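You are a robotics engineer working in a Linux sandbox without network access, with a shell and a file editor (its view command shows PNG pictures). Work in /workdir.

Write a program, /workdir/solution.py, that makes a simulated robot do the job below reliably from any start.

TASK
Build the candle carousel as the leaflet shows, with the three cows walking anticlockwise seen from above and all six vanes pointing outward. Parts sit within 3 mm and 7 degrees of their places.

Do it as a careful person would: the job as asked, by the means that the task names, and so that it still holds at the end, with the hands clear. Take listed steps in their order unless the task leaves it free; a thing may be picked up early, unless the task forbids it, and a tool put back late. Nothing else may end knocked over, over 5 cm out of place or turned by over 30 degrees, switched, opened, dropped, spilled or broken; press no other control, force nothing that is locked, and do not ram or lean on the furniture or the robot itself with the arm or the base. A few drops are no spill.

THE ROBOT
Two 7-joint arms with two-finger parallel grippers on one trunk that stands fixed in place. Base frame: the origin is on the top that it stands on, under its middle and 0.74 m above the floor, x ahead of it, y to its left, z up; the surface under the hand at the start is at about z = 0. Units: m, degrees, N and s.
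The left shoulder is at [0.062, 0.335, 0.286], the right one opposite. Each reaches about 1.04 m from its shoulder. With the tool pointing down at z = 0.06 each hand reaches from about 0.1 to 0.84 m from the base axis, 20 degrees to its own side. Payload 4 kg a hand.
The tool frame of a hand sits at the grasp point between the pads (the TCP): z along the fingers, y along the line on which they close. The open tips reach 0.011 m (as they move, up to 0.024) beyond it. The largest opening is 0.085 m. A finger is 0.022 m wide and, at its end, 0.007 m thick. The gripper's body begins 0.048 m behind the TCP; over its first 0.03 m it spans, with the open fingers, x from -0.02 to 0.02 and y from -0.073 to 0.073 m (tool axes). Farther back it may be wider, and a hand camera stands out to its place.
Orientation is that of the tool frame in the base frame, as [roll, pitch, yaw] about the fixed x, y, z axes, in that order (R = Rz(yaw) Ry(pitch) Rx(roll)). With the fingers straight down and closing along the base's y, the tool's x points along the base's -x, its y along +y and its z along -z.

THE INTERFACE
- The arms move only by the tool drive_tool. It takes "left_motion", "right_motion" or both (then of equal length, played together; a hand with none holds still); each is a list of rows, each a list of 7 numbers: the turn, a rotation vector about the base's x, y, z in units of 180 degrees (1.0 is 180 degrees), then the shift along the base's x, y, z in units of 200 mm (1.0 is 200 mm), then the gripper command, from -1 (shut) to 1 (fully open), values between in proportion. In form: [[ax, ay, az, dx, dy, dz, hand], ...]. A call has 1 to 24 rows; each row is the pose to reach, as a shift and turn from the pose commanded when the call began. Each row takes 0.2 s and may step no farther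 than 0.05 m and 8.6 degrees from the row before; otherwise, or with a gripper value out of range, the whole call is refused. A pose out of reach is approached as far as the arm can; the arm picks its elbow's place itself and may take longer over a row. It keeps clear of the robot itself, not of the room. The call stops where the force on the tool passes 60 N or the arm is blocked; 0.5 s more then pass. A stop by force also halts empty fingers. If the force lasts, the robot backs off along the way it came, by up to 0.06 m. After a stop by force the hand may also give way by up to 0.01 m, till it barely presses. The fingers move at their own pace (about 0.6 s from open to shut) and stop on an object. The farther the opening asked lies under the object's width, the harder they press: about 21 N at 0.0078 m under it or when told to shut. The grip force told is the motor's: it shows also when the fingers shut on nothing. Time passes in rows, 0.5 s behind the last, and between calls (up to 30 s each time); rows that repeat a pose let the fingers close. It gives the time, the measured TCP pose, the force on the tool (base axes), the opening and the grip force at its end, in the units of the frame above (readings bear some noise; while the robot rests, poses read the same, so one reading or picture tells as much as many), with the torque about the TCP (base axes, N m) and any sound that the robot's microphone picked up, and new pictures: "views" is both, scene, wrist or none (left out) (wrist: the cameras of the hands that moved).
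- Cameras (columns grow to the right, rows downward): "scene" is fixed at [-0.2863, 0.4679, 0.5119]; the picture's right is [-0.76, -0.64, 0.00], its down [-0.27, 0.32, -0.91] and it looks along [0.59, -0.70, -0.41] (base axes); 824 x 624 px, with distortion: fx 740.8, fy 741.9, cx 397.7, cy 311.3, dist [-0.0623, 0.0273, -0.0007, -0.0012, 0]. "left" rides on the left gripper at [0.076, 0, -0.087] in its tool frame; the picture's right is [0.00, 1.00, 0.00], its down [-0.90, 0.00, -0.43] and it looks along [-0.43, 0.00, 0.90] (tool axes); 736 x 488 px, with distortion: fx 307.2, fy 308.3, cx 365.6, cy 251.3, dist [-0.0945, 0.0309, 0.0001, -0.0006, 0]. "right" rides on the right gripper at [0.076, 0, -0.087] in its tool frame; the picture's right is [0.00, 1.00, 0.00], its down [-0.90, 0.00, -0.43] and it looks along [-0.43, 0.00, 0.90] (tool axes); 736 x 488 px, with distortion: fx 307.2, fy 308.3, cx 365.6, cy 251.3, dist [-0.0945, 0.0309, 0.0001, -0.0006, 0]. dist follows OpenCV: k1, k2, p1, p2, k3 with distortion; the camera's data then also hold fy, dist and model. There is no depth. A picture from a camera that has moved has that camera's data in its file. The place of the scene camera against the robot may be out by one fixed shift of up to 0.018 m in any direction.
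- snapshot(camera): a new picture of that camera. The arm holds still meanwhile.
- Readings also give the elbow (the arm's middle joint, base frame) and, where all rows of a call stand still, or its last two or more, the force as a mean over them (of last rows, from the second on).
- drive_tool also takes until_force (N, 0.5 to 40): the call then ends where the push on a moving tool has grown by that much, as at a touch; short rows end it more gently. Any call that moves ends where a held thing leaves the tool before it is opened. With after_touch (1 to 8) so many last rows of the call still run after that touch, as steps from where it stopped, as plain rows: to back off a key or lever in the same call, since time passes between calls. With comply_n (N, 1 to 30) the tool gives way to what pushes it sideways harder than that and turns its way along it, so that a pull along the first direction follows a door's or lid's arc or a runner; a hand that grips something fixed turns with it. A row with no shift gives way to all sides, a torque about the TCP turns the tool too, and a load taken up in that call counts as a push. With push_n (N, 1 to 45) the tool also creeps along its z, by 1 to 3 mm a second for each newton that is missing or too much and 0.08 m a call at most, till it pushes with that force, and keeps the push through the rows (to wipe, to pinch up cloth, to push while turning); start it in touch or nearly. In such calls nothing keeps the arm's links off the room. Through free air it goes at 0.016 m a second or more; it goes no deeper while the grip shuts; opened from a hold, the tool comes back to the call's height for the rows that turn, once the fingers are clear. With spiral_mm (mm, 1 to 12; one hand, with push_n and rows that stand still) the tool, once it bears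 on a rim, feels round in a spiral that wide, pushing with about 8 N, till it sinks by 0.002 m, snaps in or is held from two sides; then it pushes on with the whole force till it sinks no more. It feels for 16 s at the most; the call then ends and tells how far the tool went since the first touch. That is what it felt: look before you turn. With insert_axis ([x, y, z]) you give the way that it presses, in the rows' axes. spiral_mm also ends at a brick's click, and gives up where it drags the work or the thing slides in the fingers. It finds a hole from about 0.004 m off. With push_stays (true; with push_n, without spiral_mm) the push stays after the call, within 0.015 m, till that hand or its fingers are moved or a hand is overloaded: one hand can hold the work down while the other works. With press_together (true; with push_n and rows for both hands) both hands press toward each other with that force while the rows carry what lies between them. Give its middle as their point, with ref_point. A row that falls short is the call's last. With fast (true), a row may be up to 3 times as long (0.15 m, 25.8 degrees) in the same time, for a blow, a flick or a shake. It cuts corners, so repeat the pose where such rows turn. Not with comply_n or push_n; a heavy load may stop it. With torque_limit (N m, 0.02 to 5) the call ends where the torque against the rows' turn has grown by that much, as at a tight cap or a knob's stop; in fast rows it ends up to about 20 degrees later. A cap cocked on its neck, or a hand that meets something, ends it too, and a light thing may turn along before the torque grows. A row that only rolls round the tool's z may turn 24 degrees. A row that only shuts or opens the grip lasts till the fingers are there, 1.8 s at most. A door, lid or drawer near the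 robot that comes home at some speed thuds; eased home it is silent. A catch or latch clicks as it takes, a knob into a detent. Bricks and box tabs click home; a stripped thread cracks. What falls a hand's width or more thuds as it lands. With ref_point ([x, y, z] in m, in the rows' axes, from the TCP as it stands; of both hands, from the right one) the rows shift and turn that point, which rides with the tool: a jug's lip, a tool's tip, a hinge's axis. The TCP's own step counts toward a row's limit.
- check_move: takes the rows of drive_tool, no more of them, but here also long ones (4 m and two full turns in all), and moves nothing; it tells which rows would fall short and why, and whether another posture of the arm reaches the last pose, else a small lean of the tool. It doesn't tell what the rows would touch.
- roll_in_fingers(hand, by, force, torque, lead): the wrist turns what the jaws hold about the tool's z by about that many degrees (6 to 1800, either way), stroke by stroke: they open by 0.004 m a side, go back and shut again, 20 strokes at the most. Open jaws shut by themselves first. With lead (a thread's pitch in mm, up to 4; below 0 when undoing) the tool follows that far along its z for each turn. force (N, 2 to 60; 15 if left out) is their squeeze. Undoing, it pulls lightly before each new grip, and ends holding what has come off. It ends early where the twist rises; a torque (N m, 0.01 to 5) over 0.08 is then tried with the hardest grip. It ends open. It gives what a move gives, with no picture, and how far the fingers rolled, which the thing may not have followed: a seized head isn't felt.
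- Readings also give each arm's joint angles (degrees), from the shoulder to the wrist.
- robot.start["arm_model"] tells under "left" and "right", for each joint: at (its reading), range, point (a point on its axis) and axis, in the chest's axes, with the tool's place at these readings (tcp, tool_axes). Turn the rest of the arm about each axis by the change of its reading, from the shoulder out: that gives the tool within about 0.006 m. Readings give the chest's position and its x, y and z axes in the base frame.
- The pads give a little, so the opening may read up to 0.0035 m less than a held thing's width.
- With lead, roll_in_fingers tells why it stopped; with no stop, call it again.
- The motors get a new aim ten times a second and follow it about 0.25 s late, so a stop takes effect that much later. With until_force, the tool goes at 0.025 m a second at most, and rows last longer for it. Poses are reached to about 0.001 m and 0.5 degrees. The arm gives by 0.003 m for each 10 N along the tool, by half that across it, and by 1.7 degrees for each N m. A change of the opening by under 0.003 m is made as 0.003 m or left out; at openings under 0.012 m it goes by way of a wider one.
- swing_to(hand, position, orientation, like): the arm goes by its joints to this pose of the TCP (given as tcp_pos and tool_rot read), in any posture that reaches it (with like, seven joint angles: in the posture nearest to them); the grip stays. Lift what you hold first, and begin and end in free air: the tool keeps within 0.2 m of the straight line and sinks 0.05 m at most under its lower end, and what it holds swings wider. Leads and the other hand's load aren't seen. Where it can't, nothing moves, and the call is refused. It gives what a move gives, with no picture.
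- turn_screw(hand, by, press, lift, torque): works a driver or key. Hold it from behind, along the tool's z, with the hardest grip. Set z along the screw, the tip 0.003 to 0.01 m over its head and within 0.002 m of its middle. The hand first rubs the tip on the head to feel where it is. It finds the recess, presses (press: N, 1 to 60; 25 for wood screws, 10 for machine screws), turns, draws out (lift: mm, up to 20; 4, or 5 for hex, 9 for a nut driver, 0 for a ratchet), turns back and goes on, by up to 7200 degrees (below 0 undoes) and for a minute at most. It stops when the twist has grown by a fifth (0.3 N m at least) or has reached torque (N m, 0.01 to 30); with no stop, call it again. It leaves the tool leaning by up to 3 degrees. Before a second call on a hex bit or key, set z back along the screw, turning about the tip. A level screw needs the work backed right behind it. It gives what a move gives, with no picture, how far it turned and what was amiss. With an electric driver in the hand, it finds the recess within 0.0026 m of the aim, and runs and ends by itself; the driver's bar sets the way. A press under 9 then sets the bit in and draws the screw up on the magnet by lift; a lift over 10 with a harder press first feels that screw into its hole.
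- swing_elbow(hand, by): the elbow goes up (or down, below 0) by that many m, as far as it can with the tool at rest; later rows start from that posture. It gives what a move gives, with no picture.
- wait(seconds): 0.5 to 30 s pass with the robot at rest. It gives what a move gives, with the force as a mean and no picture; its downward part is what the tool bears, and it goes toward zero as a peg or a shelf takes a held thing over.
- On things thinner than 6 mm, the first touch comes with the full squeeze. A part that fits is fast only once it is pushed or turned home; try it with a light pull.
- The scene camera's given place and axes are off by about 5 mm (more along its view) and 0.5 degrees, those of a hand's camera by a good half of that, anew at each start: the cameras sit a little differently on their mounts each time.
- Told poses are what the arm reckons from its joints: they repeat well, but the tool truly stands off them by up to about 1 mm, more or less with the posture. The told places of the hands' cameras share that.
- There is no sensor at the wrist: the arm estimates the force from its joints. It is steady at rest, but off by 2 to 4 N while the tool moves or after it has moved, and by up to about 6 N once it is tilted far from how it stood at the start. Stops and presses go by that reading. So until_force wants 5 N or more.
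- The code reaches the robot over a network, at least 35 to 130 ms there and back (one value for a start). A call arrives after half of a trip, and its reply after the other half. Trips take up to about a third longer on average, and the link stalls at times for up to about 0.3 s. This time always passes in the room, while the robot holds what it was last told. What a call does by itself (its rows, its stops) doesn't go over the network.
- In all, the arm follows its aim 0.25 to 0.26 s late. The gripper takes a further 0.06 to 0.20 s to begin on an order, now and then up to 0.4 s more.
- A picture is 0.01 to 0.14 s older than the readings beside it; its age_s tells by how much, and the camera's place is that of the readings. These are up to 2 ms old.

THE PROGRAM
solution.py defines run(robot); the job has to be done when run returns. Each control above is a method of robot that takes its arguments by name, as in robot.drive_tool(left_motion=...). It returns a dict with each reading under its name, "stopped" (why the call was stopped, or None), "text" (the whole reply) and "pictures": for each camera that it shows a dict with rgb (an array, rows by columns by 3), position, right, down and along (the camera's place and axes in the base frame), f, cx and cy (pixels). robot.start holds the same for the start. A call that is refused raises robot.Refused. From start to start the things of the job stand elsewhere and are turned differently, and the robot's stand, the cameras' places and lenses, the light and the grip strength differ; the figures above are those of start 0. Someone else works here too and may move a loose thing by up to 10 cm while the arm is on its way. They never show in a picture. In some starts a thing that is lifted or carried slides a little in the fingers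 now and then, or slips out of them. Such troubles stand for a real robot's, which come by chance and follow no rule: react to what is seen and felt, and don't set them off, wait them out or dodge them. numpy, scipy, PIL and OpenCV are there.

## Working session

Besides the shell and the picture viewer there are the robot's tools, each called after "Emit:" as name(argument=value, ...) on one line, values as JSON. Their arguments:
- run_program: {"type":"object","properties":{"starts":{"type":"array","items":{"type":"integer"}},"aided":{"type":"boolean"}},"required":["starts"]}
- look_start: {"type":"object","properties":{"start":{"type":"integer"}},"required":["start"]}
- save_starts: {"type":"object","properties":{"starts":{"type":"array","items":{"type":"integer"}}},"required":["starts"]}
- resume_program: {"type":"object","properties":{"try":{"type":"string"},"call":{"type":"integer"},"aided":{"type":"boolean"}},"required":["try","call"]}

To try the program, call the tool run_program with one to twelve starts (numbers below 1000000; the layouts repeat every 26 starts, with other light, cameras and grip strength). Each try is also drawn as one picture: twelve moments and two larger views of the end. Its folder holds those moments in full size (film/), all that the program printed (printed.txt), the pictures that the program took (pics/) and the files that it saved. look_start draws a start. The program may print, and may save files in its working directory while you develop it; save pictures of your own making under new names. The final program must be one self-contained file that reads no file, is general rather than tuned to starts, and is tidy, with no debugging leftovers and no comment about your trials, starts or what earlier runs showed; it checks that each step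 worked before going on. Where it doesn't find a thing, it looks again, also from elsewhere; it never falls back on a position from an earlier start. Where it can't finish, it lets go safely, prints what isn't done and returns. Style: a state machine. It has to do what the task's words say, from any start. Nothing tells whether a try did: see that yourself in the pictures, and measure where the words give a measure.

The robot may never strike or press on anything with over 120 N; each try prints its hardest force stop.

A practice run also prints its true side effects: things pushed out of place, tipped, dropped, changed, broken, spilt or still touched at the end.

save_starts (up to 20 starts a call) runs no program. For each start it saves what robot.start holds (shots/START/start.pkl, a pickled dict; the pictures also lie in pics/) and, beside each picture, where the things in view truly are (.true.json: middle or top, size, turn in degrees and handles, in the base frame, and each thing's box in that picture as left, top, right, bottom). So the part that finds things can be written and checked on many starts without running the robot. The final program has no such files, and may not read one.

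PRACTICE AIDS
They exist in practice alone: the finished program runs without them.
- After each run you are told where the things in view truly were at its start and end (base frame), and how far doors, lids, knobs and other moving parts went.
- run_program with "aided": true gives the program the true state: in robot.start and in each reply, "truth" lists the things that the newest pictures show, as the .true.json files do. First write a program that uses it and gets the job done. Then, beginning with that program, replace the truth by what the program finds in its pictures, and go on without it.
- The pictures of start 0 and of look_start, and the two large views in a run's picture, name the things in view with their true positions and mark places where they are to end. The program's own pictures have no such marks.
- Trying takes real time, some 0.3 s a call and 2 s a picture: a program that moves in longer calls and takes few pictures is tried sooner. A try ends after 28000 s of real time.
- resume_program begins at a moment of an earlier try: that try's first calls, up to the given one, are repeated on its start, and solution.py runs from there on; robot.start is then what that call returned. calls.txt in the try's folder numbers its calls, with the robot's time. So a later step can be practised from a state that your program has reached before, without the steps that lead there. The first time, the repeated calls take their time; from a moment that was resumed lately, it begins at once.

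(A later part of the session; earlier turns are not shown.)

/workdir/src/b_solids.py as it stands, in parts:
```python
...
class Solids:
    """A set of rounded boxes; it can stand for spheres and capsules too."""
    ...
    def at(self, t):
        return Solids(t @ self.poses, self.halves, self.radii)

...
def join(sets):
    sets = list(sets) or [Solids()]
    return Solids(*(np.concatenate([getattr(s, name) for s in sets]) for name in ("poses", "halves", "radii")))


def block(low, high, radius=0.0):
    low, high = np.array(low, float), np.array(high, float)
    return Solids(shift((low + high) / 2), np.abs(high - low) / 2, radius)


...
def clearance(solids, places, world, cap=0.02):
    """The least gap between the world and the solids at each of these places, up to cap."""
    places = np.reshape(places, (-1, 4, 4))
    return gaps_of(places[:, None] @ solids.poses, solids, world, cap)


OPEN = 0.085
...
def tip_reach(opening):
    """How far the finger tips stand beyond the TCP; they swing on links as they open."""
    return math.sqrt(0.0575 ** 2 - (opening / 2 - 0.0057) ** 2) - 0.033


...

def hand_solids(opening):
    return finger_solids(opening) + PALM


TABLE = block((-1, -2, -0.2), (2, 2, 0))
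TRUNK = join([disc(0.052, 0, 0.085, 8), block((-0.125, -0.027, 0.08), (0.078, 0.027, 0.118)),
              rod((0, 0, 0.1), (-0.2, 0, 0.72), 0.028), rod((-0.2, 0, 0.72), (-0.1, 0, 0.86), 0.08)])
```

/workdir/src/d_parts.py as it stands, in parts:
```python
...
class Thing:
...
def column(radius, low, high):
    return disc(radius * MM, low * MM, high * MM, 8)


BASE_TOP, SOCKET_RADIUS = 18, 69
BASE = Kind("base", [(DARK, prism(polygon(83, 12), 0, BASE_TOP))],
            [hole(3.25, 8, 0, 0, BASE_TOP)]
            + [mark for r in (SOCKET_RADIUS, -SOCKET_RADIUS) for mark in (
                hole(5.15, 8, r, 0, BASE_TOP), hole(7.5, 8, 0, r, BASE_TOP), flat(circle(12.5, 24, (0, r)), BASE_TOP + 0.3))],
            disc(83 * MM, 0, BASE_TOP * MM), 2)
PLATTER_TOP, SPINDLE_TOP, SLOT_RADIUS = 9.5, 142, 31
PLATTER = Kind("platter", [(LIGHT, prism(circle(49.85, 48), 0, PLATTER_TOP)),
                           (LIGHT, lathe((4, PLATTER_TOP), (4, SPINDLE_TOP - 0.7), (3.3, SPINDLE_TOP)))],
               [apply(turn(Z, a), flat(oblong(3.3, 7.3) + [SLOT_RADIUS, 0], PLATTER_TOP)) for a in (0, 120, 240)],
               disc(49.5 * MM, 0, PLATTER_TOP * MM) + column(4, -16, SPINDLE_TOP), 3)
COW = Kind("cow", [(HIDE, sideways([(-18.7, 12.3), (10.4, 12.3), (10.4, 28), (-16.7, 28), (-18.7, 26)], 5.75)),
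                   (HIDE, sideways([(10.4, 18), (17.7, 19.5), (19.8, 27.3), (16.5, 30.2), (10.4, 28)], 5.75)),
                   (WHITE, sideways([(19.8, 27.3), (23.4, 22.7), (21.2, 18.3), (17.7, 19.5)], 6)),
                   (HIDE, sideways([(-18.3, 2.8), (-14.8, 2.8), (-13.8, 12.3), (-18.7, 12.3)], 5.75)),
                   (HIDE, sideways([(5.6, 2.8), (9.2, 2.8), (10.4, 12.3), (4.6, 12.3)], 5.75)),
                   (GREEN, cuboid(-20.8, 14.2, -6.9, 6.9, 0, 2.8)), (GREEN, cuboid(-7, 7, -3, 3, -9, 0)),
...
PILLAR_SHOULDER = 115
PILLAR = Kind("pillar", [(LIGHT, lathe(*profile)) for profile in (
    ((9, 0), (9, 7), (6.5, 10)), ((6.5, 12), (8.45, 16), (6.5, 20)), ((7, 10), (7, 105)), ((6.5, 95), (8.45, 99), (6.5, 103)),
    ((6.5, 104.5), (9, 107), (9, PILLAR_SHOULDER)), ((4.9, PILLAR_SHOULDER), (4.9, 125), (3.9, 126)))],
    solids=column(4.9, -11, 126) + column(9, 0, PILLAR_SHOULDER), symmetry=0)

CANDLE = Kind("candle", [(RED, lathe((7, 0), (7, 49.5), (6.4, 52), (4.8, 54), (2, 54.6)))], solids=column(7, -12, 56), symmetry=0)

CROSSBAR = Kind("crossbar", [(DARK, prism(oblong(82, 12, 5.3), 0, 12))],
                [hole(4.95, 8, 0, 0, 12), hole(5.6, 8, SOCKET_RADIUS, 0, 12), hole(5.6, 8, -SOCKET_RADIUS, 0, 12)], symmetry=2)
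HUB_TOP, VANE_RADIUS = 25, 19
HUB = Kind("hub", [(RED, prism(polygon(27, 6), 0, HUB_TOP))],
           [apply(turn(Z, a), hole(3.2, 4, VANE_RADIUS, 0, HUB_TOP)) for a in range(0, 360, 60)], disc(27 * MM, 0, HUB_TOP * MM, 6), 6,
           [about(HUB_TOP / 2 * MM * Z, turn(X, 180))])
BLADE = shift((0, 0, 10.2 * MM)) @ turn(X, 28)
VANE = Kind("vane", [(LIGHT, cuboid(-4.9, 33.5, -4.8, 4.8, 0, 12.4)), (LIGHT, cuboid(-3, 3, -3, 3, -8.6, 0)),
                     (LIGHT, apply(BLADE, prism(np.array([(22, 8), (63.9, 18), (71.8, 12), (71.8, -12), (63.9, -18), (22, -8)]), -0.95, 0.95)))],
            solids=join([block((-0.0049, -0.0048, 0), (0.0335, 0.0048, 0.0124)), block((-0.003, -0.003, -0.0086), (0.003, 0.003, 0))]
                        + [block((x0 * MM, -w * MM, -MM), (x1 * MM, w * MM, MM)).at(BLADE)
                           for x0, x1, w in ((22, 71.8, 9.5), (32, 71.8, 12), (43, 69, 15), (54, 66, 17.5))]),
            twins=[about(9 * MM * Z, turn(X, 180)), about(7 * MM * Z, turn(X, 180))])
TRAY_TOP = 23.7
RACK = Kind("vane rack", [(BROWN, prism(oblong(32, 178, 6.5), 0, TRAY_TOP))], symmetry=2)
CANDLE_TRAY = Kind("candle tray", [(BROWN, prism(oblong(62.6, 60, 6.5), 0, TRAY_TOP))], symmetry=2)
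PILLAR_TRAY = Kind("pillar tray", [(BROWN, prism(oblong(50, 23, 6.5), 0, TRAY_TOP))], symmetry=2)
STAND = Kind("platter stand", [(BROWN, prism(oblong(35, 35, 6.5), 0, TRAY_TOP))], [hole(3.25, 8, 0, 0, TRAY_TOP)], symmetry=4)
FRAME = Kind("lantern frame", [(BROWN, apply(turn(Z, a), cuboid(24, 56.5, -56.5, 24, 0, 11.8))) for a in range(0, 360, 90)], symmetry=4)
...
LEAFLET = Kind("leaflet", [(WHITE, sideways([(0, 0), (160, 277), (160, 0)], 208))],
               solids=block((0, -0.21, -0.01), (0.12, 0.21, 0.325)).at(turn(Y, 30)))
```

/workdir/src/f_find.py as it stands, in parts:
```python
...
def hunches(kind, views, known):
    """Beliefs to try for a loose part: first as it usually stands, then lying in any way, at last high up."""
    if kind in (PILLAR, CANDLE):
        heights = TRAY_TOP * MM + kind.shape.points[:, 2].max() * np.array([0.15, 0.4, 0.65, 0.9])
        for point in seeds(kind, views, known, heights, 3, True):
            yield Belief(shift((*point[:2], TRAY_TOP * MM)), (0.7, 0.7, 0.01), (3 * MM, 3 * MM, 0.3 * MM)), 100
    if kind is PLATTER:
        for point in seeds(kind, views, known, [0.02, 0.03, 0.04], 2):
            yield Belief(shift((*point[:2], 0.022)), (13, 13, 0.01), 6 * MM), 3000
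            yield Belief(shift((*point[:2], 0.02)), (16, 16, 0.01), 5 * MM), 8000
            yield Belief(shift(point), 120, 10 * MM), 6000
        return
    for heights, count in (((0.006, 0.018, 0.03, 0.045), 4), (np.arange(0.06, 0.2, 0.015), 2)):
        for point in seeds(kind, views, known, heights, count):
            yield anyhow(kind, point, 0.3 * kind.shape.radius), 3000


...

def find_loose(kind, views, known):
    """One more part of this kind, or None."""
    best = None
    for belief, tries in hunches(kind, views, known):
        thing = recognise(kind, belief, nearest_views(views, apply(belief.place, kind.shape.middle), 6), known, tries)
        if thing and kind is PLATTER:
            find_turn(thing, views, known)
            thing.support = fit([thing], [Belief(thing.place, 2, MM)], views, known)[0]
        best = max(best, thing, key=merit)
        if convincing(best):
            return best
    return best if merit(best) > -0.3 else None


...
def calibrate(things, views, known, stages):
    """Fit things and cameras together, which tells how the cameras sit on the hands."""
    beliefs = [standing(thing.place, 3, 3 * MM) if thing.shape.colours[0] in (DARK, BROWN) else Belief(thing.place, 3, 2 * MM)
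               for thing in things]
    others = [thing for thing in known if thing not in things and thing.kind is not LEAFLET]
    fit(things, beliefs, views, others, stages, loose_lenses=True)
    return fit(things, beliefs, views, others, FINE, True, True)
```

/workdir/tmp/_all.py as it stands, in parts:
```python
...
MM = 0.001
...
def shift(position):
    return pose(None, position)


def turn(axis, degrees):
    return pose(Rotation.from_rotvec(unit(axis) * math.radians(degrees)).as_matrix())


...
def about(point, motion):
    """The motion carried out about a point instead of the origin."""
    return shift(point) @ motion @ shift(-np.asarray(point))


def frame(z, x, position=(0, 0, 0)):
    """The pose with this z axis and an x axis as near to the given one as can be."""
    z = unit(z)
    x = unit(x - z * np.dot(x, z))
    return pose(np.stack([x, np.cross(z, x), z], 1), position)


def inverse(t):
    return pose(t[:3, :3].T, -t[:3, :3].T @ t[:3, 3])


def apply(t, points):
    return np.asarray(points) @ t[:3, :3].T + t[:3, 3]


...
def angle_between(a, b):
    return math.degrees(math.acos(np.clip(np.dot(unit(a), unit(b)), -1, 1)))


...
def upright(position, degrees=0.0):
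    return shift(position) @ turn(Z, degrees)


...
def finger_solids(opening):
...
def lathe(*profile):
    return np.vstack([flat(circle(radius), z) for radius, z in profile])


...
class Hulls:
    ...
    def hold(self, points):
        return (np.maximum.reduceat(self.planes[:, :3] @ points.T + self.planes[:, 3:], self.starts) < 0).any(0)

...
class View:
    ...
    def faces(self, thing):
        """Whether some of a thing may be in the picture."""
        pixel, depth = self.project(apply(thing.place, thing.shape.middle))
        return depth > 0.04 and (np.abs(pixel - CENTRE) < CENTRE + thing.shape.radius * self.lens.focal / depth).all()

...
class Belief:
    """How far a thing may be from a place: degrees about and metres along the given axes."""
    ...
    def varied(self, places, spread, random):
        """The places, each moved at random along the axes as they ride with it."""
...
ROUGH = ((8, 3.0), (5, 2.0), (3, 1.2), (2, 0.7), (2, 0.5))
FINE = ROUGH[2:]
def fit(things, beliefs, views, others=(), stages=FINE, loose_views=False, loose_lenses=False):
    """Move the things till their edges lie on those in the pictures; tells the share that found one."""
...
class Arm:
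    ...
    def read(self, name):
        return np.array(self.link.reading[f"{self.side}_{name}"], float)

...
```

```bash
cd /workdir && export OPENBLAS_NUM_THREADS=1
python3 - <<'E'
p='src/d_parts.py'; s=open(p).read()
s=s.replace("((4.9, PILLAR_SHOULDER), (4.9, 125), (3.9, 126)))],","((4.9, PILLAR_SHOULDER), (4.9, 125), (3.9, 126)),\n    ((3.9, -11), (4.9, -10), (4.9, 0)))],")
s=s.replace("lathe((7, 0), (7, 49.5)","lathe((7, -12), (7, 49.5)")
open(p,'w').write(s)

p='src/f_find.py'; s=open(p).read()
s=s.replace("(0.7, 0.7, 0.01), (3 * MM, 3 * MM, 0.3 * MM)), 100","(0.15, 0.15, 0.01), (3 * MM, 3 * MM, 0.2 * MM)), 100")
s=s.replace('''            thing.support = fit([thing], [Belief(thing.place, 2, MM)], views, known)[0]
        best''','''            polish(thing, Belief(thing.place, 2, 2.5 * MM), views, known)
        best''')
s=s.replace('''def find_loose(''','''def polish(thing, belief, views, known, tries=12):
    """Fit the edges from several starts, since edges that run side by side can hold a fit at a wrong place."""
    options = []
    for place in [thing.place, *belief.varied(np.tile(thing.place, (tries, 1, 1)), 9, np.random.default_rng(0))]:
        options.append(Thing(thing.kind, place))
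        options[-1].support = fit(options[-1:], [belief], views, known, ROUGH if len(options) > 1 else FINE)[0]
        if options[-1].support > 0.8:
            break
    best = max(options, key=lambda option: option.support)
    thing.place, thing.support = best.place, best.support


def find_loose(''')
s=s.replace("else Belief(thing.place, 3, 2 * MM)\n","else Belief(thing.place, 0.2 if not thing.kind.symmetry else 3, MM)\n")
open(p,'w').write(s)
E
cat > src/i_scene.py <<'E'


# ------------------------------------------------------------------ the leaflet's steps, and what is known of the work top

class Seat:
    """Where a part belongs on the part that carries it, and how far it slides in to get there."""

    def __init__(self, kind, parent, offset, depth):
        self.kind, self.parent, self.offset, self.depth = kind, parent, offset, depth * MM


PLATTER_HEIGHT, HUB_HEIGHT = 22, 130
STEPS = ([Seat(PLATTER, BASE, upright(PLATTER_HEIGHT * MM * Z, 30), 12)],
         [Seat(COW, PLATTER, turn(Z, a) @ upright(MM * np.array([SLOT_RADIUS, 0, PLATTER_TOP]), 90), 9) for a in (0, 120, 240)],
         [Seat(PILLAR, BASE, shift(MM * np.array([r, 0, BASE_TOP])), 11) for r in (SOCKET_RADIUS, -SOCKET_RADIUS)],
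         [Seat(CANDLE, BASE, shift(MM * np.array([0, r, BASE_TOP])), 12) for r in (SOCKET_RADIUS, -SOCKET_RADIUS)],
         [Seat(CROSSBAR, BASE, shift((BASE_TOP + PILLAR_SHOULDER) * MM * Z), 32)],
         [Seat(HUB, PLATTER, upright(HUB_HEIGHT * MM * Z, -30), 12)],
         [Seat(VANE, HUB, turn(Z, a) @ shift(MM * np.array([VANE_RADIUS, 0, HUB_TOP])), 8.6) for a in range(0, 360, 60)])
PARTS = {step[0].kind: len(step) for step in STEPS}
FURNITURE = (RACK, CANDLE_TRAY, PILLAR_TRAY, STAND, FRAME)


class Scene:
    def __init__(self):
        self.things, self.built, self.wall = [], {}, -0.44

    def of(self, kind):
        return [thing for thing in self.things if thing.kind is kind]

    def others(self, *without):
        return [thing for thing in self.things if thing not in without]

    def loose(self):
        return [thing for thing in self.things if thing.kind in PARTS and thing not in self.built.values()]

    def open_seats(self):
        """The empty seats of the first step that is not done."""
        return next(filter(None, ([seat for seat in step if seat not in self.built] for step in STEPS)), [])

    def parent(self, seat):
        return self.of(seat.parent)[0]

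    def goal(self, seat):
        return self.parent(seat).place @ seat.offset

    def carry_along(self, thing, old_place):
        """A thing has been found moved: so has all that is built on it."""
        for seat, child in self.built.items():
            if seat.parent is thing.kind:
                before, child.place = child.place, thing.place @ inverse(old_place) @ child.place
                self.carry_along(child, before)

    def solids(self, *without):
        back = min([thing.place[0, 3] for thing in self.of(LEAFLET)] + [0.51]) + 0.165
        room = [TABLE, TRUNK, block((-1, self.wall - 0.2, 0), (1, self.wall, 2)), block((back, -1, 0), (1, 1, 2))]
        return join(room + [thing.solids() for thing in self.others(*without)])
E
cat > src/j_grasps.py <<'E'


# ------------------------------------------------------------------ ways to hold a part and to lay it down

STAND_OFF = 0.05
ROUND = range(0, 360, 15)


def pinch(point, closing, back, width, pitches, depths, sides=(0,), cost=0.0, final=False, turns=(0,)):
    """Grasps in which the pads close along an axis on a point, given in millimetres. The hand stands
    toward back, pitched about that axis; the point lies so deep and so far aside on the pads."""
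    grasps = []
    for degrees, pitch, sign, depth, side in itertools.product(turns, pitches, (1, -1), depths, sides):
        z = -apply(turn(closing, pitch), back)
        tool = frame(z, sign * np.cross(closing, z), np.multiply(point, MM)) @ shift((side * MM, 0, depth * MM - tip_reach(width * MM)))
        grasps.append((turn(Z, degrees) @ tool, width * MM, cost + 0.12 * max(7 - depth, 0) + 0.03 * abs(side), final))
    return grasps


def fan(limit, step=15):
    return range(-limit, limit + 1, step)


SHALLOW = dict(depths=(3, 6, 10), sides=(-6, 0, 6))
FAMILIES = {
    PLATTER: [pinch((0, 0, 118), Y, Z, 8, [0], [18], final=True, turns=range(0, 180, 15)),
              pinch((0, 0, 100), Y, Z, 8, [-60, -40, -20, 20, 40, 60], [5, 12], cost=0.5, final=True, turns=range(0, 180, 30)),
              pinch((0, 0, 50), Y, Z, 8, [-90, -60, 60, 90], [8], cost=1, turns=range(0, 180, 30))],
    COW: [pinch((2.35, 0, 22), X, Z, 42.1, ROUND, final=True, **SHALLOW),
          pinch((-4, 0, 20), Y, Z, 12, ROUND, (6, 10), final=True, cost=0.2),
          pinch((0, 0, 9.5), Z, Y, 37, ROUND, (3, 6), cost=1)],
    PILLAR: [pinch((0, 0, 105), Y, Z, 18, fan(20, 10), [10], final=True, turns=range(0, 180, 15)),
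             pinch((0, 0, 57.5), Y, Z, 14, [-135, -120, -90, -60, -45, 45, 60, 90, 120, 135], [5, 9], (-5, 0, 5), 0.5, True, range(0, 180, 30))],
    CANDLE: [pinch((0, 0, 38), Y, Z, 14, fan(30), [12], final=True, turns=range(0, 180, 15)),
             pinch((0, 0, 34), Y, Z, 14, [-120, -90, -60, -45, 45, 60, 90, 120], [5, 9], (-5, 0, 5), 0.5, True, range(0, 180, 30))],
    CROSSBAR: [pinch((x, 0, 6), Y, Z, 24, ROUND, [3.5], cost=abs(x) / 60, final=True) for x in (-40, -20, 0, 20, 40)]
    + [pinch((x, 0, 6), Z, Y, 12, ROUND, [6, 10], cost=1) for x in (-30, 30)],
    HUB: [pinch((0, 0, 12.5), X, Z, 54, ROUND, [2, 7], final=True, turns=(0, 60, 120)),
          pinch((0, 0, 12.5), Z, X, 25, range(0, 360, 30), [-10, 0], cost=1)],
    VANE: [pinch((x, 0, 7), Y, Z, 9.6, fan(45), [3, 5.5], cost=0.04 * abs(x - 8), final=True) for x in (4, 8, 11)]
    + [pinch((33.45, 0, 8.5), X, Z, 76.7, ROUND, cost=0.3, **SHALLOW),
       pinch((0, 0, 1.9), Z, Y, 21, ROUND, [2, 5], cost=0.8),
       pinch((16, 0, 6.2), Z, Y, 12.4, ROUND, [2, 4], cost=0.6),
       pinch(apply(BLADE, (0.054, 0, 0)) / MM, BLADE[:3, 2], BLADE[:3, 1], 1.9, ROUND, [-7, 0, 6], cost=0.8)]}


class Grasps:
    """All the ways to hold one kind of part: tool poses in its frame, with the widths held and opened to."""

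    def __init__(self, kind):
        rows = [(tool, width, min(width + 2 * spare, OPEN), cost + extra, final)
                for family in FAMILIES[kind] for tool, width, cost, final in family
                for spare, extra in ((0.007, 0), (0.003, 0.5)) if not extra or width < 0.075]
        self.tools, self.widths, self.openings, self.costs, self.final = map(np.array, zip(*rows))
        every = np.arange(len(rows))
        fits = (self.gaps(every, np.eye(4), kind.solids, [0], self.widths + 1.7 * MM) > 0) \
            & (self.gaps(every, np.eye(4), kind.solids, [0.003, -0.015, -0.03], self.openings) > MM)
        self.tools, self.widths, self.openings, self.costs, self.final = (
            column[fits] for column in (self.tools, self.widths, self.openings, self.costs, self.final))

    def gaps(self, chosen, places, world, steps, openings):
        """The least gap of the hand to the world for the chosen grasps, at these steps along the tool."""
        tools = places @ self.tools[chosen]
        gaps = np.full(len(tools), 0.012)
        for opening, step in itertools.product(np.unique(openings[chosen]), steps):
            which = np.flatnonzero((openings[chosen] == opening) & (gaps > -0.002))
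            gaps[which] = np.minimum(gaps[which], clearance(hand_solids(opening), tools[which] @ shift(step * Z), world, 0.012))
        return gaps

    def strain(self, chosen, places, world):
        """What speaks against these grasps of a part at these places: nearness to other things, and lean."""
        lean = np.degrees(np.arccos(np.clip(-(places @ self.tools[chosen])[:, 2, 2], -1, 1)))
        strain, good = np.full(len(lean), np.inf), np.flatnonzero(lean < 72)
        chosen, places = chosen[good], places[good] if places.ndim > 2 else places
        gaps = np.minimum(self.gaps(chosen, places, world, [0], self.widths),
                          self.gaps(chosen, places, world, [0, -0.02, -STAND_OFF], self.openings))
        strain[good] = np.where(gaps > 0.8 * MM, 0.002 / np.maximum(gaps, 0.5 * MM) + (lean[good] / 50) ** 2, np.inf)
        return strain


def resting_places(kind):
    """How a part can rest on a level top at the origin, each way with the angle it can be tipped by."""
    points = np.random.default_rng(0).uniform(kind.shape.points.min(0), kind.shape.points.max(0), (20000, 3))
    centre = points[kind.shape.hulls.hold(points)].mean(0)
    hull = ConvexHull(np.vstack(kind.shape.pieces))
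    rests = []
    for face in hull.equations[np.unique(hull.equations.round(4) + 0.0, axis=0, return_index=True)[1]]:
        height = -(centre @ face[:3] + face[3])
        ground = inverse(frame(-face[:3], X + 0.01 * Y + 0.02 * Z, centre + height * face[:3]))
        corners = apply(ground, hull.points)
        margin = -ConvexHull(corners[corners[:, 2] < 0.15 * MM, :2]).equations[:, 2].max()
        tipping = math.degrees(math.atan(margin / height))
        if tipping > 2 and all(angle_between(ground[2, :3], other[2, :3]) > 5 for other, _ in rests):
            rests.append((ground, tipping))
    return rests


LEDGE = block((5.5 * MM, -0.06, -TRAY_TOP * MM), (0.06, 0.06, 0)) + TABLE.at(shift(-TRAY_TOP * MM * Z))


class Handling:
    """The grasps and rests of a kind of part, and what it costs to get it from each rest into its seat.
    A vane can also rest upright on a ledge, with its peg over the edge."""

    def __init__(self, kind):
        self.grasps = grasps = Grasps(kind)
        every = np.arange(len(grasps.costs))
        rests = [(place, TABLE, 4 / tipping) for place, tipping in resting_places(kind) if kind.symmetry == 1 or tipping > 10]
        rests += [(np.eye(4), LEDGE, 0)] * (kind is VANE)
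        self.rests = [(place, support is LEDGE) for place, support, _ in rests]
        self.strains = np.array([grasps.strain(every, place, support) for place, support, _ in rests]).reshape(-1, len(every))
        self.laying = self.strains + 2 + np.array([risk for _, _, risk in rests])[:, None]
        upright_strain = np.min([grasps.strain(every, flip, Solids()) for flip in flips(kind)], 0)
        self.finishing = np.where(grasps.final & (upright_strain < 1.3), upright_strain, np.inf)
        self.onward = np.full(len(rests), np.inf)
        for _ in range(4):
            then = np.minimum(self.finishing, (self.laying + self.onward[:, None]).min(0, initial=np.inf))
            options = self.strains + grasps.costs + then
            self.onward, self.next_grasps = options.min(1), np.argsort(options, 1)[:, :6]


def flips(kind):
    """The ways up in which a part is the same."""
    middle = {PILLAR: PILLAR_SHOULDER / 2, CROSSBAR: 6}.get(kind)
    return [np.eye(4)] + ([about(middle * MM * Z, turn(X, 180))] if middle else [])


handling = functools.cache(Handling)
E
sed -i 's/^def hand_solids(opening):/@functools.lru_cache(64)\ndef hand_solids(opening):/' src/b_solids.py
cat > tmp/t.py <<'E'
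exec(open('/workdir/dev/lib.py').read())
for k in PARTS:
    t=time.time();h=handling(k);g=h.grasps
    print(k.name,len(g.costs),{round(w*1000,1):int((g.widths==w).sum()) for w in np.unique(g.widths)},f'{time.time()-t:.1f}s')
    for (P,l),o,n in zip(h.rests,h.onward,h.next_grasps): print('   roll %.0f pitch %.0f ledge %d onward %.1f next width %.1f lean %.0f'%(math.degrees(math.atan2(P[2,1],P[2,2])),math.degrees(math.asin(P[2,0])),l,o,g.widths[n[0]]*1000,angle_between((P@g.tools[n[0]])[:3,2],-Z)))
E
python3 tmp/t.py
```

```text
platter 432 {np.float64(8.0): 432} 0.1s
   roll -0 pitch -0 ledge 0 onward 0.3 next width 8.0 lean 0
cow 724 {np.float64(12.0): 120, np.float64(37.0): 32, np.float64(42.1): 572} 0.2s
   roll -180 pitch 85 ledge 0 onward 3.0 next width 12.0 lean 50
   roll -0 pitch 33 ledge 0 onward 0.8 next width 12.0 lean 18
   roll 180 pitch 4 ledge 0 onward inf next width 42.1 lean 176
   roll 92 pitch 0 ledge 0 onward 8.0 next width 42.1 lean 32
   roll -92 pitch 0 ledge 0 onward 8.0 next width 42.1 lean 32
   roll -0 pitch 0 ledge 0 onward 0.3 next width 42.1 lean 0
   roll -0 pitch -68 ledge 0 onward 1.5 next width 12.0 lean 38
pillar 240 {np.float64(18.0): 240} 0.3s
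candle 1392 {np.float64(14.0): 1392} 0.1s
   roll -0 pitch -0 ledge 0 onward 0.3 next width 14.0 lean 0
crossbar 728 {np.float64(12.0): 320, np.float64(24.0): 408} 0.0s
   roll 90 pitch -0 ledge 0 onward inf next width 24.0 lean 90
   roll -0 pitch -0 ledge 0 onward 1.4 next width 24.0 lean 0
   roll -180 pitch 0 ledge 0 onward 1.4 next width 24.0 lean 0
   roll -90 pitch 0 ledge 0 onward inf next width 24.0 lean 90
hub 672 {np.float64(25.0): 96, np.float64(54.0): 576} 0.1s
   roll -90 pitch 90 ledge 0 onward 5.0 next width 54.0 lean 52
   roll 90 pitch 30 ledge 0 onward 5.0 next width 54.0 lean 52
   roll -90 pitch 30 ledge 0 onward 5.0 next width 54.0 lean 52
   roll -0 pitch -0 ledge 0 onward 0.5 next width 54.0 lean 0
   roll 180 pitch -0 ledge 0 onward 11.7 next width 54.0 lean 60
   roll 90 pitch -30 ledge 0 onward 5.0 next width 54.0 lean 52
   roll -90 pitch -30 ledge 0 onward 5.0 next width 54.0 lean 52
   roll 90 pitch -90 ledge 0 onward 5.0 next width 54.0 lean 52
vane 892 {np.float64(1.9): 216, np.float64(9.6): 88, np.float64(12.4): 4, np.float64(21.0): 152, np.float64(76.7): 432} 0.1s
   roll 180 pitch 90 ledge 0 onward 10.3 next width 1.9 lean 45
   roll 90 pitch 10 ledge 0 onward 8.8 next width 1.9 lean 29
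   roll -77 pitch 6 ledge 0 onward 7.2 next width 76.7 lean 18
   roll 161 pitch -0 ledge 0 onward inf next width 9.6 lean 132
   roll -43 pitch -9 ledge 0 onward inf next width 9.6 lean 52
   roll -22 pitch -13 ledge 0 onward 1.4 next width 9.6 lean 22
   roll 0 pitch 0 ledge 1 onward 1.1 next width 9.6 lean 0
```

```bash
cd /workdir && export OPENBLAS_NUM_THREADS=1
python3 - <<'E'
p='src/d_parts.py'; s=open(p).read()
s=s.replace("solids=column(4.9, -11, 126) + column(9, 0, PILLAR_SHOULDER)","solids=column(4.9, -11, 126) + column(7, 20, 95) + column(9, 0, 20) + column(9, 95, PILLAR_SHOULDER)")
open(p,'w').write(s)
p='src/j_grasps.py'; s=open(p).read()
old=s[s.index('def pinch('):s.index('class Grasps')]
s=s.replace(old,'''def patch(x, y, z):
    """Points spread over a face or line; each coordinate is a number or a range in millimetres."""
    spans = [np.linspace(*span, 5) if np.ndim(span) else [span] for span in (x, y, z)]
    return MM * np.array(list(itertools.product(*spans)), float)


def pinch(one, other, closing, back, pitches=ROUND, turns=(0,), final=False, cost=0.0, depths=(-2, 0.5, 3, 6, 10), sides=(-9, -5, 0, 5, 9)):
    """Grasps in which the pads close along an axis on two faces. The hand stands toward back, pitched about
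    that axis; the point between the faces lies so many millimetres deep and aside on the pads."""
    middle, width = (one.mean(0) + other.mean(0)) / 2, round(abs((one.mean(0) - other.mean(0)) @ closing), 4)
    tip, grasps = tip_reach(width), []
    for pitch, sign, depth, side in itertools.product(pitches, (1, -1), depths, sides):
        z = -apply(turn(closing, pitch), back)
        tool = frame(z, sign * np.cross(closing, z), middle) @ shift((side * MM, 0, depth * MM - tip))
        held = min(np.minimum(tip - seen[:, 2], 0.011 - np.abs(seen[:, 0])).max() for seen in (apply(inverse(tool), face) for face in (one, other)))
        if held > 2.4 * MM:
            grasps += [(turn(Z, degrees) @ tool, width, cost + 200 * max(0.007 - held, 0) + 0.03 * abs(side), final) for degrees in turns]
    return grasps


def across(axis, half, x, y, z):
    """Two faces that lie so far to either side of a patch."""
    return patch(x, y, z) + half * MM * axis, patch(x, y, z) - half * MM * axis, axis


HALF, SLOPES = range(0, 180, 15), (-135, -120, -90, -60, -45, 45, 60, 90, 120, 135)
FAMILIES = {
    PLATTER: [pinch(*across(Y, 4, 0, 0, (106, 130)), Z, [0], HALF, True, 0, [18], [0]),
              pinch(*across(Y, 4, 0, 0, (90, 120)), Z, [-60, -40, -20, 20, 40, 60], HALF[::2], True, 0.5, [5, 12], [0]),
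              pinch(*across(Y, 4, 0, 0, (40, 60)), Z, [-90, -60, 60, 90], HALF[::2], False, 1, [8], [0])],
    COW: [pinch(patch(23.4, (-4, 4), 22.7), patch(-18.7, (-4, 4), (19, 24)), X, Z, final=True),
          pinch(*across(Y, 6, (-14, 6), 0, (15, 25)), Z, final=True, cost=0.2, depths=(3, 8, 12), sides=(-5, 0, 5)),
          pinch(patch(14.2, (-5, 5), 1.4), patch(-20.8, (-5, 5), 1.4), X, Z, cost=0.6, sides=(-7, 0, 7)),
          pinch(*across(Y, 6.9, (-14, 8), 0, 1.4), -Z, range(-60, 61, 15), cost=0.8, depths=(3, 6), sides=[0]),
          pinch(patch((-5, 5), (-2, 2), 28), patch((-5, 5), (-2, 2), -9), Z, Y, cost=0.8, depths=(3, 6), sides=[0])],
    PILLAR: [pinch(*across(Y, 9, 0, 0, (98, 112)), Z, range(-20, 21, 10), HALF, True, 0, [10], [0]),
             pinch(*across(Y, 7, 0, 0, (45, 70)), Z, SLOPES, HALF[::2], True, 0.5, (0.5, 4, 8), (-5, 0, 5))],
    CANDLE: [pinch(*across(Y, 7, 0, 0, (28, 48)), Z, range(-30, 31, 15), HALF, True, 0, [12], [0]),
             pinch(*across(Y, 7, 0, 0, (22, 46)), Z, SLOPES, HALF[::2], True, 0.5, (0.5, 4, 8), (-5, 0, 5))],
    CROSSBAR: [pinch(*across(Y, 12, (x - 9, x + 9), 0, (2, 10)), Z, final=True, cost=abs(x) / 60, depths=(0.5, 3.5), sides=[0])
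               for x in (-40, -20, 0, 20, 40)]
    + [pinch(*across(Z, 6, (x - 9, x + 9), (-9, 9), 6), Y, cost=1, depths=(-2, 6), sides=[0]) for x in (-30, 30)],
    HUB: [pinch(*across(X, 27, 0, (-9, 9), (3, 22)), Z, turns=(0, 60, 120), final=True, depths=(-2, 2, 7), sides=(-5, 0, 5)),
          pinch(*across(Z, 12.5, (-20, 20), (-20, 20), 12.5), X, ROUND[::2], cost=1, depths=(-10, 0), sides=[0])],
    VANE: [pinch(*across(Y, 4.8, (-3, 19), 0, (1.5, 11)), Z, final=True, depths=(0.5, 3, 5), sides=(-6, -3, 0, 3, 6)),
           pinch(apply(BLADE, patch(71.8, (-9, 9), 0)), patch(-4.9, (-3.5, 3.5), (2, 11)), X, Z, cost=0.3),
           pinch(patch((-2, 2), (-2, 2), 12.4), patch((-2, 2), (-2, 2), -8.6), Z, Y, cost=0.6, depths=(2, 4), sides=(-5, 0, 5)),
           pinch(*across(Z, 6.2, (8, 24), (-4, 4), 6.2), Y, cost=0.6, depths=(0.5, 3), sides=(-2, 0)),
           pinch(*across(X, 3, 0, (-2, 2), (-7.5, -2)), Z, cost=1, depths=(0.5, 3), sides=(-8, -4, 0, 4, 8)),
           pinch(*(apply(BLADE, patch((46, 64), (-12, 12), z)) for z in (1, -1)), BLADE[:3, 2], BLADE[:3, 1],
                 cost=0.8, depths=(-6, 0, 6), sides=[0])]}


''')
open(p,'w').write(s)
E
cat > tmp/t.py <<'E'
t0=__import__('time').time()
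exec(open('/workdir/dev/lib.py').read());print(time.time()-t0)
for k in PARTS:
    t=time.time();h=handling(k);g=h.grasps
    print(k.name,len(g.costs),{float(round(w*1000,1)):int((g.widths==w).sum()) for w in np.unique(g.widths)},f'{time.time()-t:.1f}s')
    for (P,l),o,n in zip(h.rests,h.onward,h.next_grasps):
        n=n[0];c=h.laying[:,n]+h.onward;to='final' if h.finishing[n]<=c.min() else int(c.argmin())
        if k in(COW,VANE,CROSSBAR):print('   roll %.0f pitch %.0f ledge %d onward %.1f next width %.1f lean %.0f cost %.1f'%(math.degrees(math.atan2(P[2,1],P[2,2])),math.degrees(math.asin(P[2,0])),l,o,g.widths[n]*1000,angle_between((P@g.tools[n])[:3,2],-Z),g.costs[n]),'->',to, '' if to=='final' else round(angle_between((h.rests[to][0]@g.tools[n])[:3,2],-Z)))
E
python3 tmp/t.py
```

```text
1.2895607948303223
platter 432 {8.0: 432} 0.1s
cow 2344 {12.0: 480, 13.8: 72, 35.0: 620, 37.0: 32, 42.1: 1140} 0.5s
   roll -180 pitch 85 ledge 0 onward 2.6 next width 12.0 lean 50 cost 0.3 -> final 
   roll -0 pitch 33 ledge 0 onward 0.8 next width 12.0 lean 18 cost 0.2 -> final 
   roll 180 pitch 4 ledge 0 onward 7.3 next width 13.8 lean 41 cost 0.8 -> 0 40
   roll 92 pitch 0 ledge 0 onward 3.3 next width 42.1 lean 47 cost 0.9 -> final 
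   roll -92 pitch 0 ledge 0 onward 3.3 next width 42.1 lean 47 cost 0.9 -> final 
   roll -0 pitch 0 ledge 0 onward 0.3 next width 42.1 lean 0 cost 0.0 -> final 
   roll -0 pitch -68 ledge 0 onward 1.5 next width 12.0 lean 38 cost 0.2 -> final 
pillar 2032 {14.0: 1792, 18.0: 240} 0.6s
candle 2064 {14.0: 2064} 0.2s
crossbar 1136 {12.0: 320, 24.0: 816} 0.1s
   roll 90 pitch -0 ledge 0 onward inf next width 24.0 lean 90 cost 1.2 -> final 
   roll -0 pitch -0 ledge 0 onward 1.0 next width 24.0 lean 0 cost 0.0 -> final 
   roll -180 pitch 0 ledge 0 onward 1.0 next width 24.0 lean 0 cost 0.0 -> final 
   roll -90 pitch 0 ledge 0 onward inf next width 24.0 lean 90 cost 1.2 -> final 
hub 2688 {25.0: 96, 54.0: 2592} 0.3s
vane 2315 {2.0: 216, 6.0: 36, 9.6: 774, 12.4: 15, 21.0: 456, 76.7: 818} 0.4s
   roll 180 pitch 90 ledge 0 onward 8.5 next width 2.0 lean 45 cost 1.3 -> 6 71
   roll 90 pitch 10 ledge 0 onward 7.1 next width 2.0 lean 29 cost 1.5 -> 6 62
   roll -77 pitch 6 ledge 0 onward 6.0 next width 76.7 lean 18 cost 0.9 -> 6 60
   roll 161 pitch -0 ledge 0 onward 14.9 next width 6.0 lean 71 cost 2.1 -> 1 10
   roll -43 pitch -9 ledge 0 onward 4.1 next width 9.6 lean 43 cost 0.6 -> final 
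   roll -22 pitch -13 ledge 0 onward 0.9 next width 9.6 lean 22 cost 0.1 -> final 
   roll 0 pitch 0 ledge 1 onward 0.8 next width 9.6 lean 0 cost 0.0 -> final 
```

```bash
cd /workdir && export OPENBLAS_NUM_THREADS=1
cat > tmp/t.py <<'E'
exec(open('/workdir/dev/lib.py').read())
k=VANE;h=handling(k);g=h.grasps
nm=['%.0f/%.0f%s'%(math.degrees(math.atan2(P[2,1],P[2,2])),math.degrees(math.asin(P[2,0])),'L'*l) for P,l in h.rests]
for i in range(len(nm)):
  for j in range(len(nm)):
    c=h.strains[i]+g.costs+h.strains[j];o=''
    for w in np.unique(g.widths):
        cc=np.where(g.widths==w,c,np.inf);n=cc.argmin()
        if cc[n]<9 and i!=j:o+=' w%.0f:%.1f(g%.1f,%.0f,%.0f)'%(w*1000,cc[n],g.costs[n],*[angle_between((h.rests[r][0]@g.tools[n])[:3,2],-Z) for r in(i,j)])
    if o:print(nm[i],'->',nm[j],o)
E
python3 tmp/t.py
```

```text
180/90 -> 90/10  w2:2.8(g0.8,45,43)
180/90 -> -77/6  w2:3.7(g0.8,60,46)
180/90 -> 0/0L  w2:5.7(g1.3,45,71)
90/10 -> 180/90  w2:2.8(g0.8,43,45)
90/10 -> 161/-0  w6:5.2(g2.1,10,71)
90/10 -> 0/0L  w2:4.3(g1.5,29,62) w77:4.3(g1.3,46,45)
-77/6 -> 180/90  w2:3.7(g0.8,46,60)
-77/6 -> -43/-9  w77:4.5(g1.0,32,9)
-77/6 -> 0/0L  w77:3.2(g0.9,18,60)
161/-0 -> 90/10  w6:5.2(g2.1,71,10)
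-43/-9 -> -77/6  w77:4.5(g1.0,9,32)
-43/-9 -> -22/-13  w10:4.3(g0.6,43,22)
-43/-9 -> 0/0L  w10:4.3(g0.6,43,15) w77:3.9(g1.0,9,45)
-22/-13 -> -43/-9  w10:4.3(g0.6,22,43)
-22/-13 -> 0/0L  w10:1.1(g0.1,22,15)
0/0L -> 180/90  w2:5.7(g1.3,71,45)
0/0L -> 90/10  w2:4.3(g1.5,62,29) w77:4.3(g1.3,45,46)
0/0L -> -77/6  w77:3.2(g0.9,60,18)
0/0L -> -43/-9  w10:4.3(g0.6,15,43) w77:3.9(g1.0,45,9)
0/0L -> -22/-13  w10:1.1(g0.1,15,22)
```

```bash
cd /workdir && export OPENBLAS_NUM_THREADS=1
cp src/j_grasps.py dev/old_grasps.py
python3 - <<'E'
p='src/j_grasps.py'; s=open(p).read()
s=s.replace("ways to hold a part and to lay it down","ways to hold a part")
s=s[:s.index('class Grasps')]+'''class Grasps:
    """Ways to hold a part: tool poses in its frame, the widths held and opened to, and which can build it in."""

    def __init__(self, *columns):
        self.columns = self.tools, self.widths, self.openings, self.costs, self.final = [np.asarray(column) for column in columns]

    def __getitem__(self, chosen):
        return Grasps(*(column[np.atleast_1d(chosen)] for column in self.columns))

    def __len__(self):
        return len(self.costs)

    def gaps(self, place, world, openings, steps):
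        """The least gap of the hand to the world, at these steps along the tool."""
        gaps = np.full(len(self), 0.012)
        for opening, step in itertools.product(np.unique(openings), steps):
            which = np.flatnonzero((openings == opening) & (gaps > -0.002))
            gaps[which] = np.minimum(gaps[which], clearance(hand_solids(opening), place @ self.tools[which] @ shift(step * Z), world, 0.012))
        return gaps

    def room(self, place, world):
        """The least gap of the hand while it comes, shuts and lifts, or the other way round."""
        return np.min([self.gaps(place, world, self.openings, [0, -0.02, -STAND_OFF]), self.gaps(place, world, self.widths, [0]),
                       self.gaps(shift(0.025 * Z) @ place, world, self.widths, [0])], 0)

    def strain(self, place, world, most_lean=70):
        """What speaks against holding a part so at a place: nearness to other things, and lean."""
        lean = np.degrees(np.arccos(np.clip(-(place @ self.tools)[:, 2, 2], -1, 1)))
        strain, good = np.full(len(self), np.inf), lean < most_lean
        gaps = self[good].room(place, world)
        strain[good] = np.where(gaps > 0.8 * MM, 0.002 / np.maximum(gaps, 0.5 * MM) + (lean[good] / 50) ** 2, np.inf)
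        return strain

    def passing(self, takers):
        """What speaks against passing the part from each of these grasps to each of the takers."""
        strain = np.full((len(self), len(takers)), np.inf)
        for i, (tool, opening) in enumerate(zip(self.tools, self.openings)):
            apart = np.degrees(np.arccos(np.clip(takers.tools[:, :3, 2] @ tool[:3, 2], -1, 1)))
            good = np.flatnonzero(apart > 65)
            giver = join([hand_solids(self.widths[i]), hand_solids(opening), finger_solids(opening).at(shift(-0.02 * Z))]).at(tool)
            gaps = np.minimum(takers[good].gaps(np.eye(4), giver, takers.openings[good], [0, -0.02, -STAND_OFF]),
                              takers[good].gaps(np.eye(4), giver, takers.widths[good], [0]))
            strain[i, good] = np.where(gaps > 3.5 * MM, 0.008 / np.maximum(gaps, MM) + ((apart[good] - 100) / 80) ** 2, np.inf)
        return strain


@functools.cache
def grasps_of(kind):
    grasps = Grasps(*zip(*[(tool, width, min(width + 2 * spare, OPEN), cost + extra, final)
                           for family in FAMILIES[kind] for tool, width, cost, final in family
                           for spare, extra in ((0.007, 0), (0.003, 0.5)) if not extra or width < 0.075]))
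    return grasps[(grasps.gaps(np.eye(4), kind.solids, grasps.widths + 1.7 * MM, [0]) > 0)
                  & (grasps.gaps(np.eye(4), kind.solids, grasps.openings, [0.003, -0.015, -0.03]) > MM)]


@functools.cache
def firm_grasps(kind):
    """The firmest grasp from each direction, for taking a part from the other hand, and the strain between them."""
    grasps = grasps_of(kind)
    grasps = grasps[np.argsort(grasps.costs, kind="stable")]
    ways = np.column_stack([grasps.tools[:, :3, 1:3].reshape(-1, 6).round(2), 10 * grasps.widths]) + 0.0
    grasps = grasps[np.unique(ways, axis=0, return_index=True)[1]]
    return grasps, grasps.passing(grasps)


def same_places(kind):
    """The turns of a part that leave it the same."""
    count = kind.symmetry or 12
    middle = {PILLAR: PILLAR_SHOULDER / 2, CROSSBAR: 6}.get(kind)
    flips = [np.eye(4)] + ([about(middle * MM * Z, turn(X, 180))] if middle else [])
    return [turn(Z, 360 * k / count) @ flip for flip in flips for k in range(count)]
'''
open(p,'w').write(s)
E
cat > tmp/t.py <<'E'
exec(open('/workdir/dev/lib.py').read())
for k in PARTS:
    t=time.time();g=grasps_of(k);f,P=firm_grasps(k)
    print(k.name,len(g),len(f),{float(round(w*1000,1)):int((f.widths==w).sum()) for w in np.unique(f.widths)},f'{time.time()-t:.1f}s',np.isfinite(P).mean().round(2))
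    fin=np.min([np.where(f.final,f.strain(T,Solids(),40),np.inf) for T in same_places(k) if abs(T[0,0])>.99],0)+f.costs
    v1=(P+fin).min(1);v2=(P+f.costs+v1).min(1)
    for w in np.unique(f.widths):
        m=f.widths==w;print('    w%.1f: direct %d one %d (med %.1f) two %d of %d'%(w*1000,np.isfinite(fin[m]).sum(),np.isfinite(v1[m]).sum(),np.median(v1[m][np.isfinite(v1[m])]) if np.isfinite(v1[m]).any() else -1,np.isfinite(v2[m]).sum(),m.sum()))
E
python3 tmp/t.py
```

```text
platter 432 120 {8.0: 120} 1.3s 0.27
    w8.0: direct 72 one 24 (med 0.8) two 96 of 120
cow 2344 144 {12.0: 32, 13.8: 18, 35.0: 38, 37.0: 14, 42.1: 42} 2.8s 0.13
    w12.0: direct 10 one 0 (med -1.0) two 20 of 32
    w13.8: direct 0 one 18 (med 1.4) two 18 of 18
    w35.0: direct 0 one 34 (med 1.6) two 20 of 38
    w37.0: direct 0 one 0 (med -1.0) two 2 of 14
    w42.1: direct 10 one 24 (med 2.6) two 32 of 42
pillar 2032 240 {14.0: 120, 18.0: 120} 4.1s 0.32
    w14.0: direct 0 one 96 (med 0.9) two 0 of 120
    w18.0: direct 120 one 0 (med -1.0) two 120 of 120
candle 2064 240 {14.0: 240} 7.9s 0.0
    w14.0: direct 120 one 0 (med -1.0) two 0 of 240
crossbar 1136 96 {12.0: 48, 24.0: 48} 1.0s 0.35
    w12.0: direct 0 one 34 (med 0.8) two 48 of 48
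    w24.0: direct 20 one 12 (med 1.3) two 48 of 48
hub 2688 168 {25.0: 24, 54.0: 144} 3.5s 0.2
    w25.0: direct 0 one 24 (med 1.0) two 24 of 24
    w54.0: direct 30 one 66 (med 1.6) two 144 of 144
vane 2315 175 {2.0: 36, 6.0: 6, 9.6: 38, 12.4: 5, 21.0: 42, 76.7: 48} 3.7s 0.18
    w2.0: direct 0 one 30 (med 0.9) two 36 of 36
    w6.0: direct 0 one 6 (med 1.8) two 6 of 6
    w9.6: direct 10 one 0 (med -1.0) two 36 of 38
    w12.4: direct 0 one 0 (med -1.0) two 5 of 5
    w21.0: direct 0 one 0 (med -1.0) two 40 of 42
    w76.7: direct 0 one 0 (med -1.0) two 48 of 48
```

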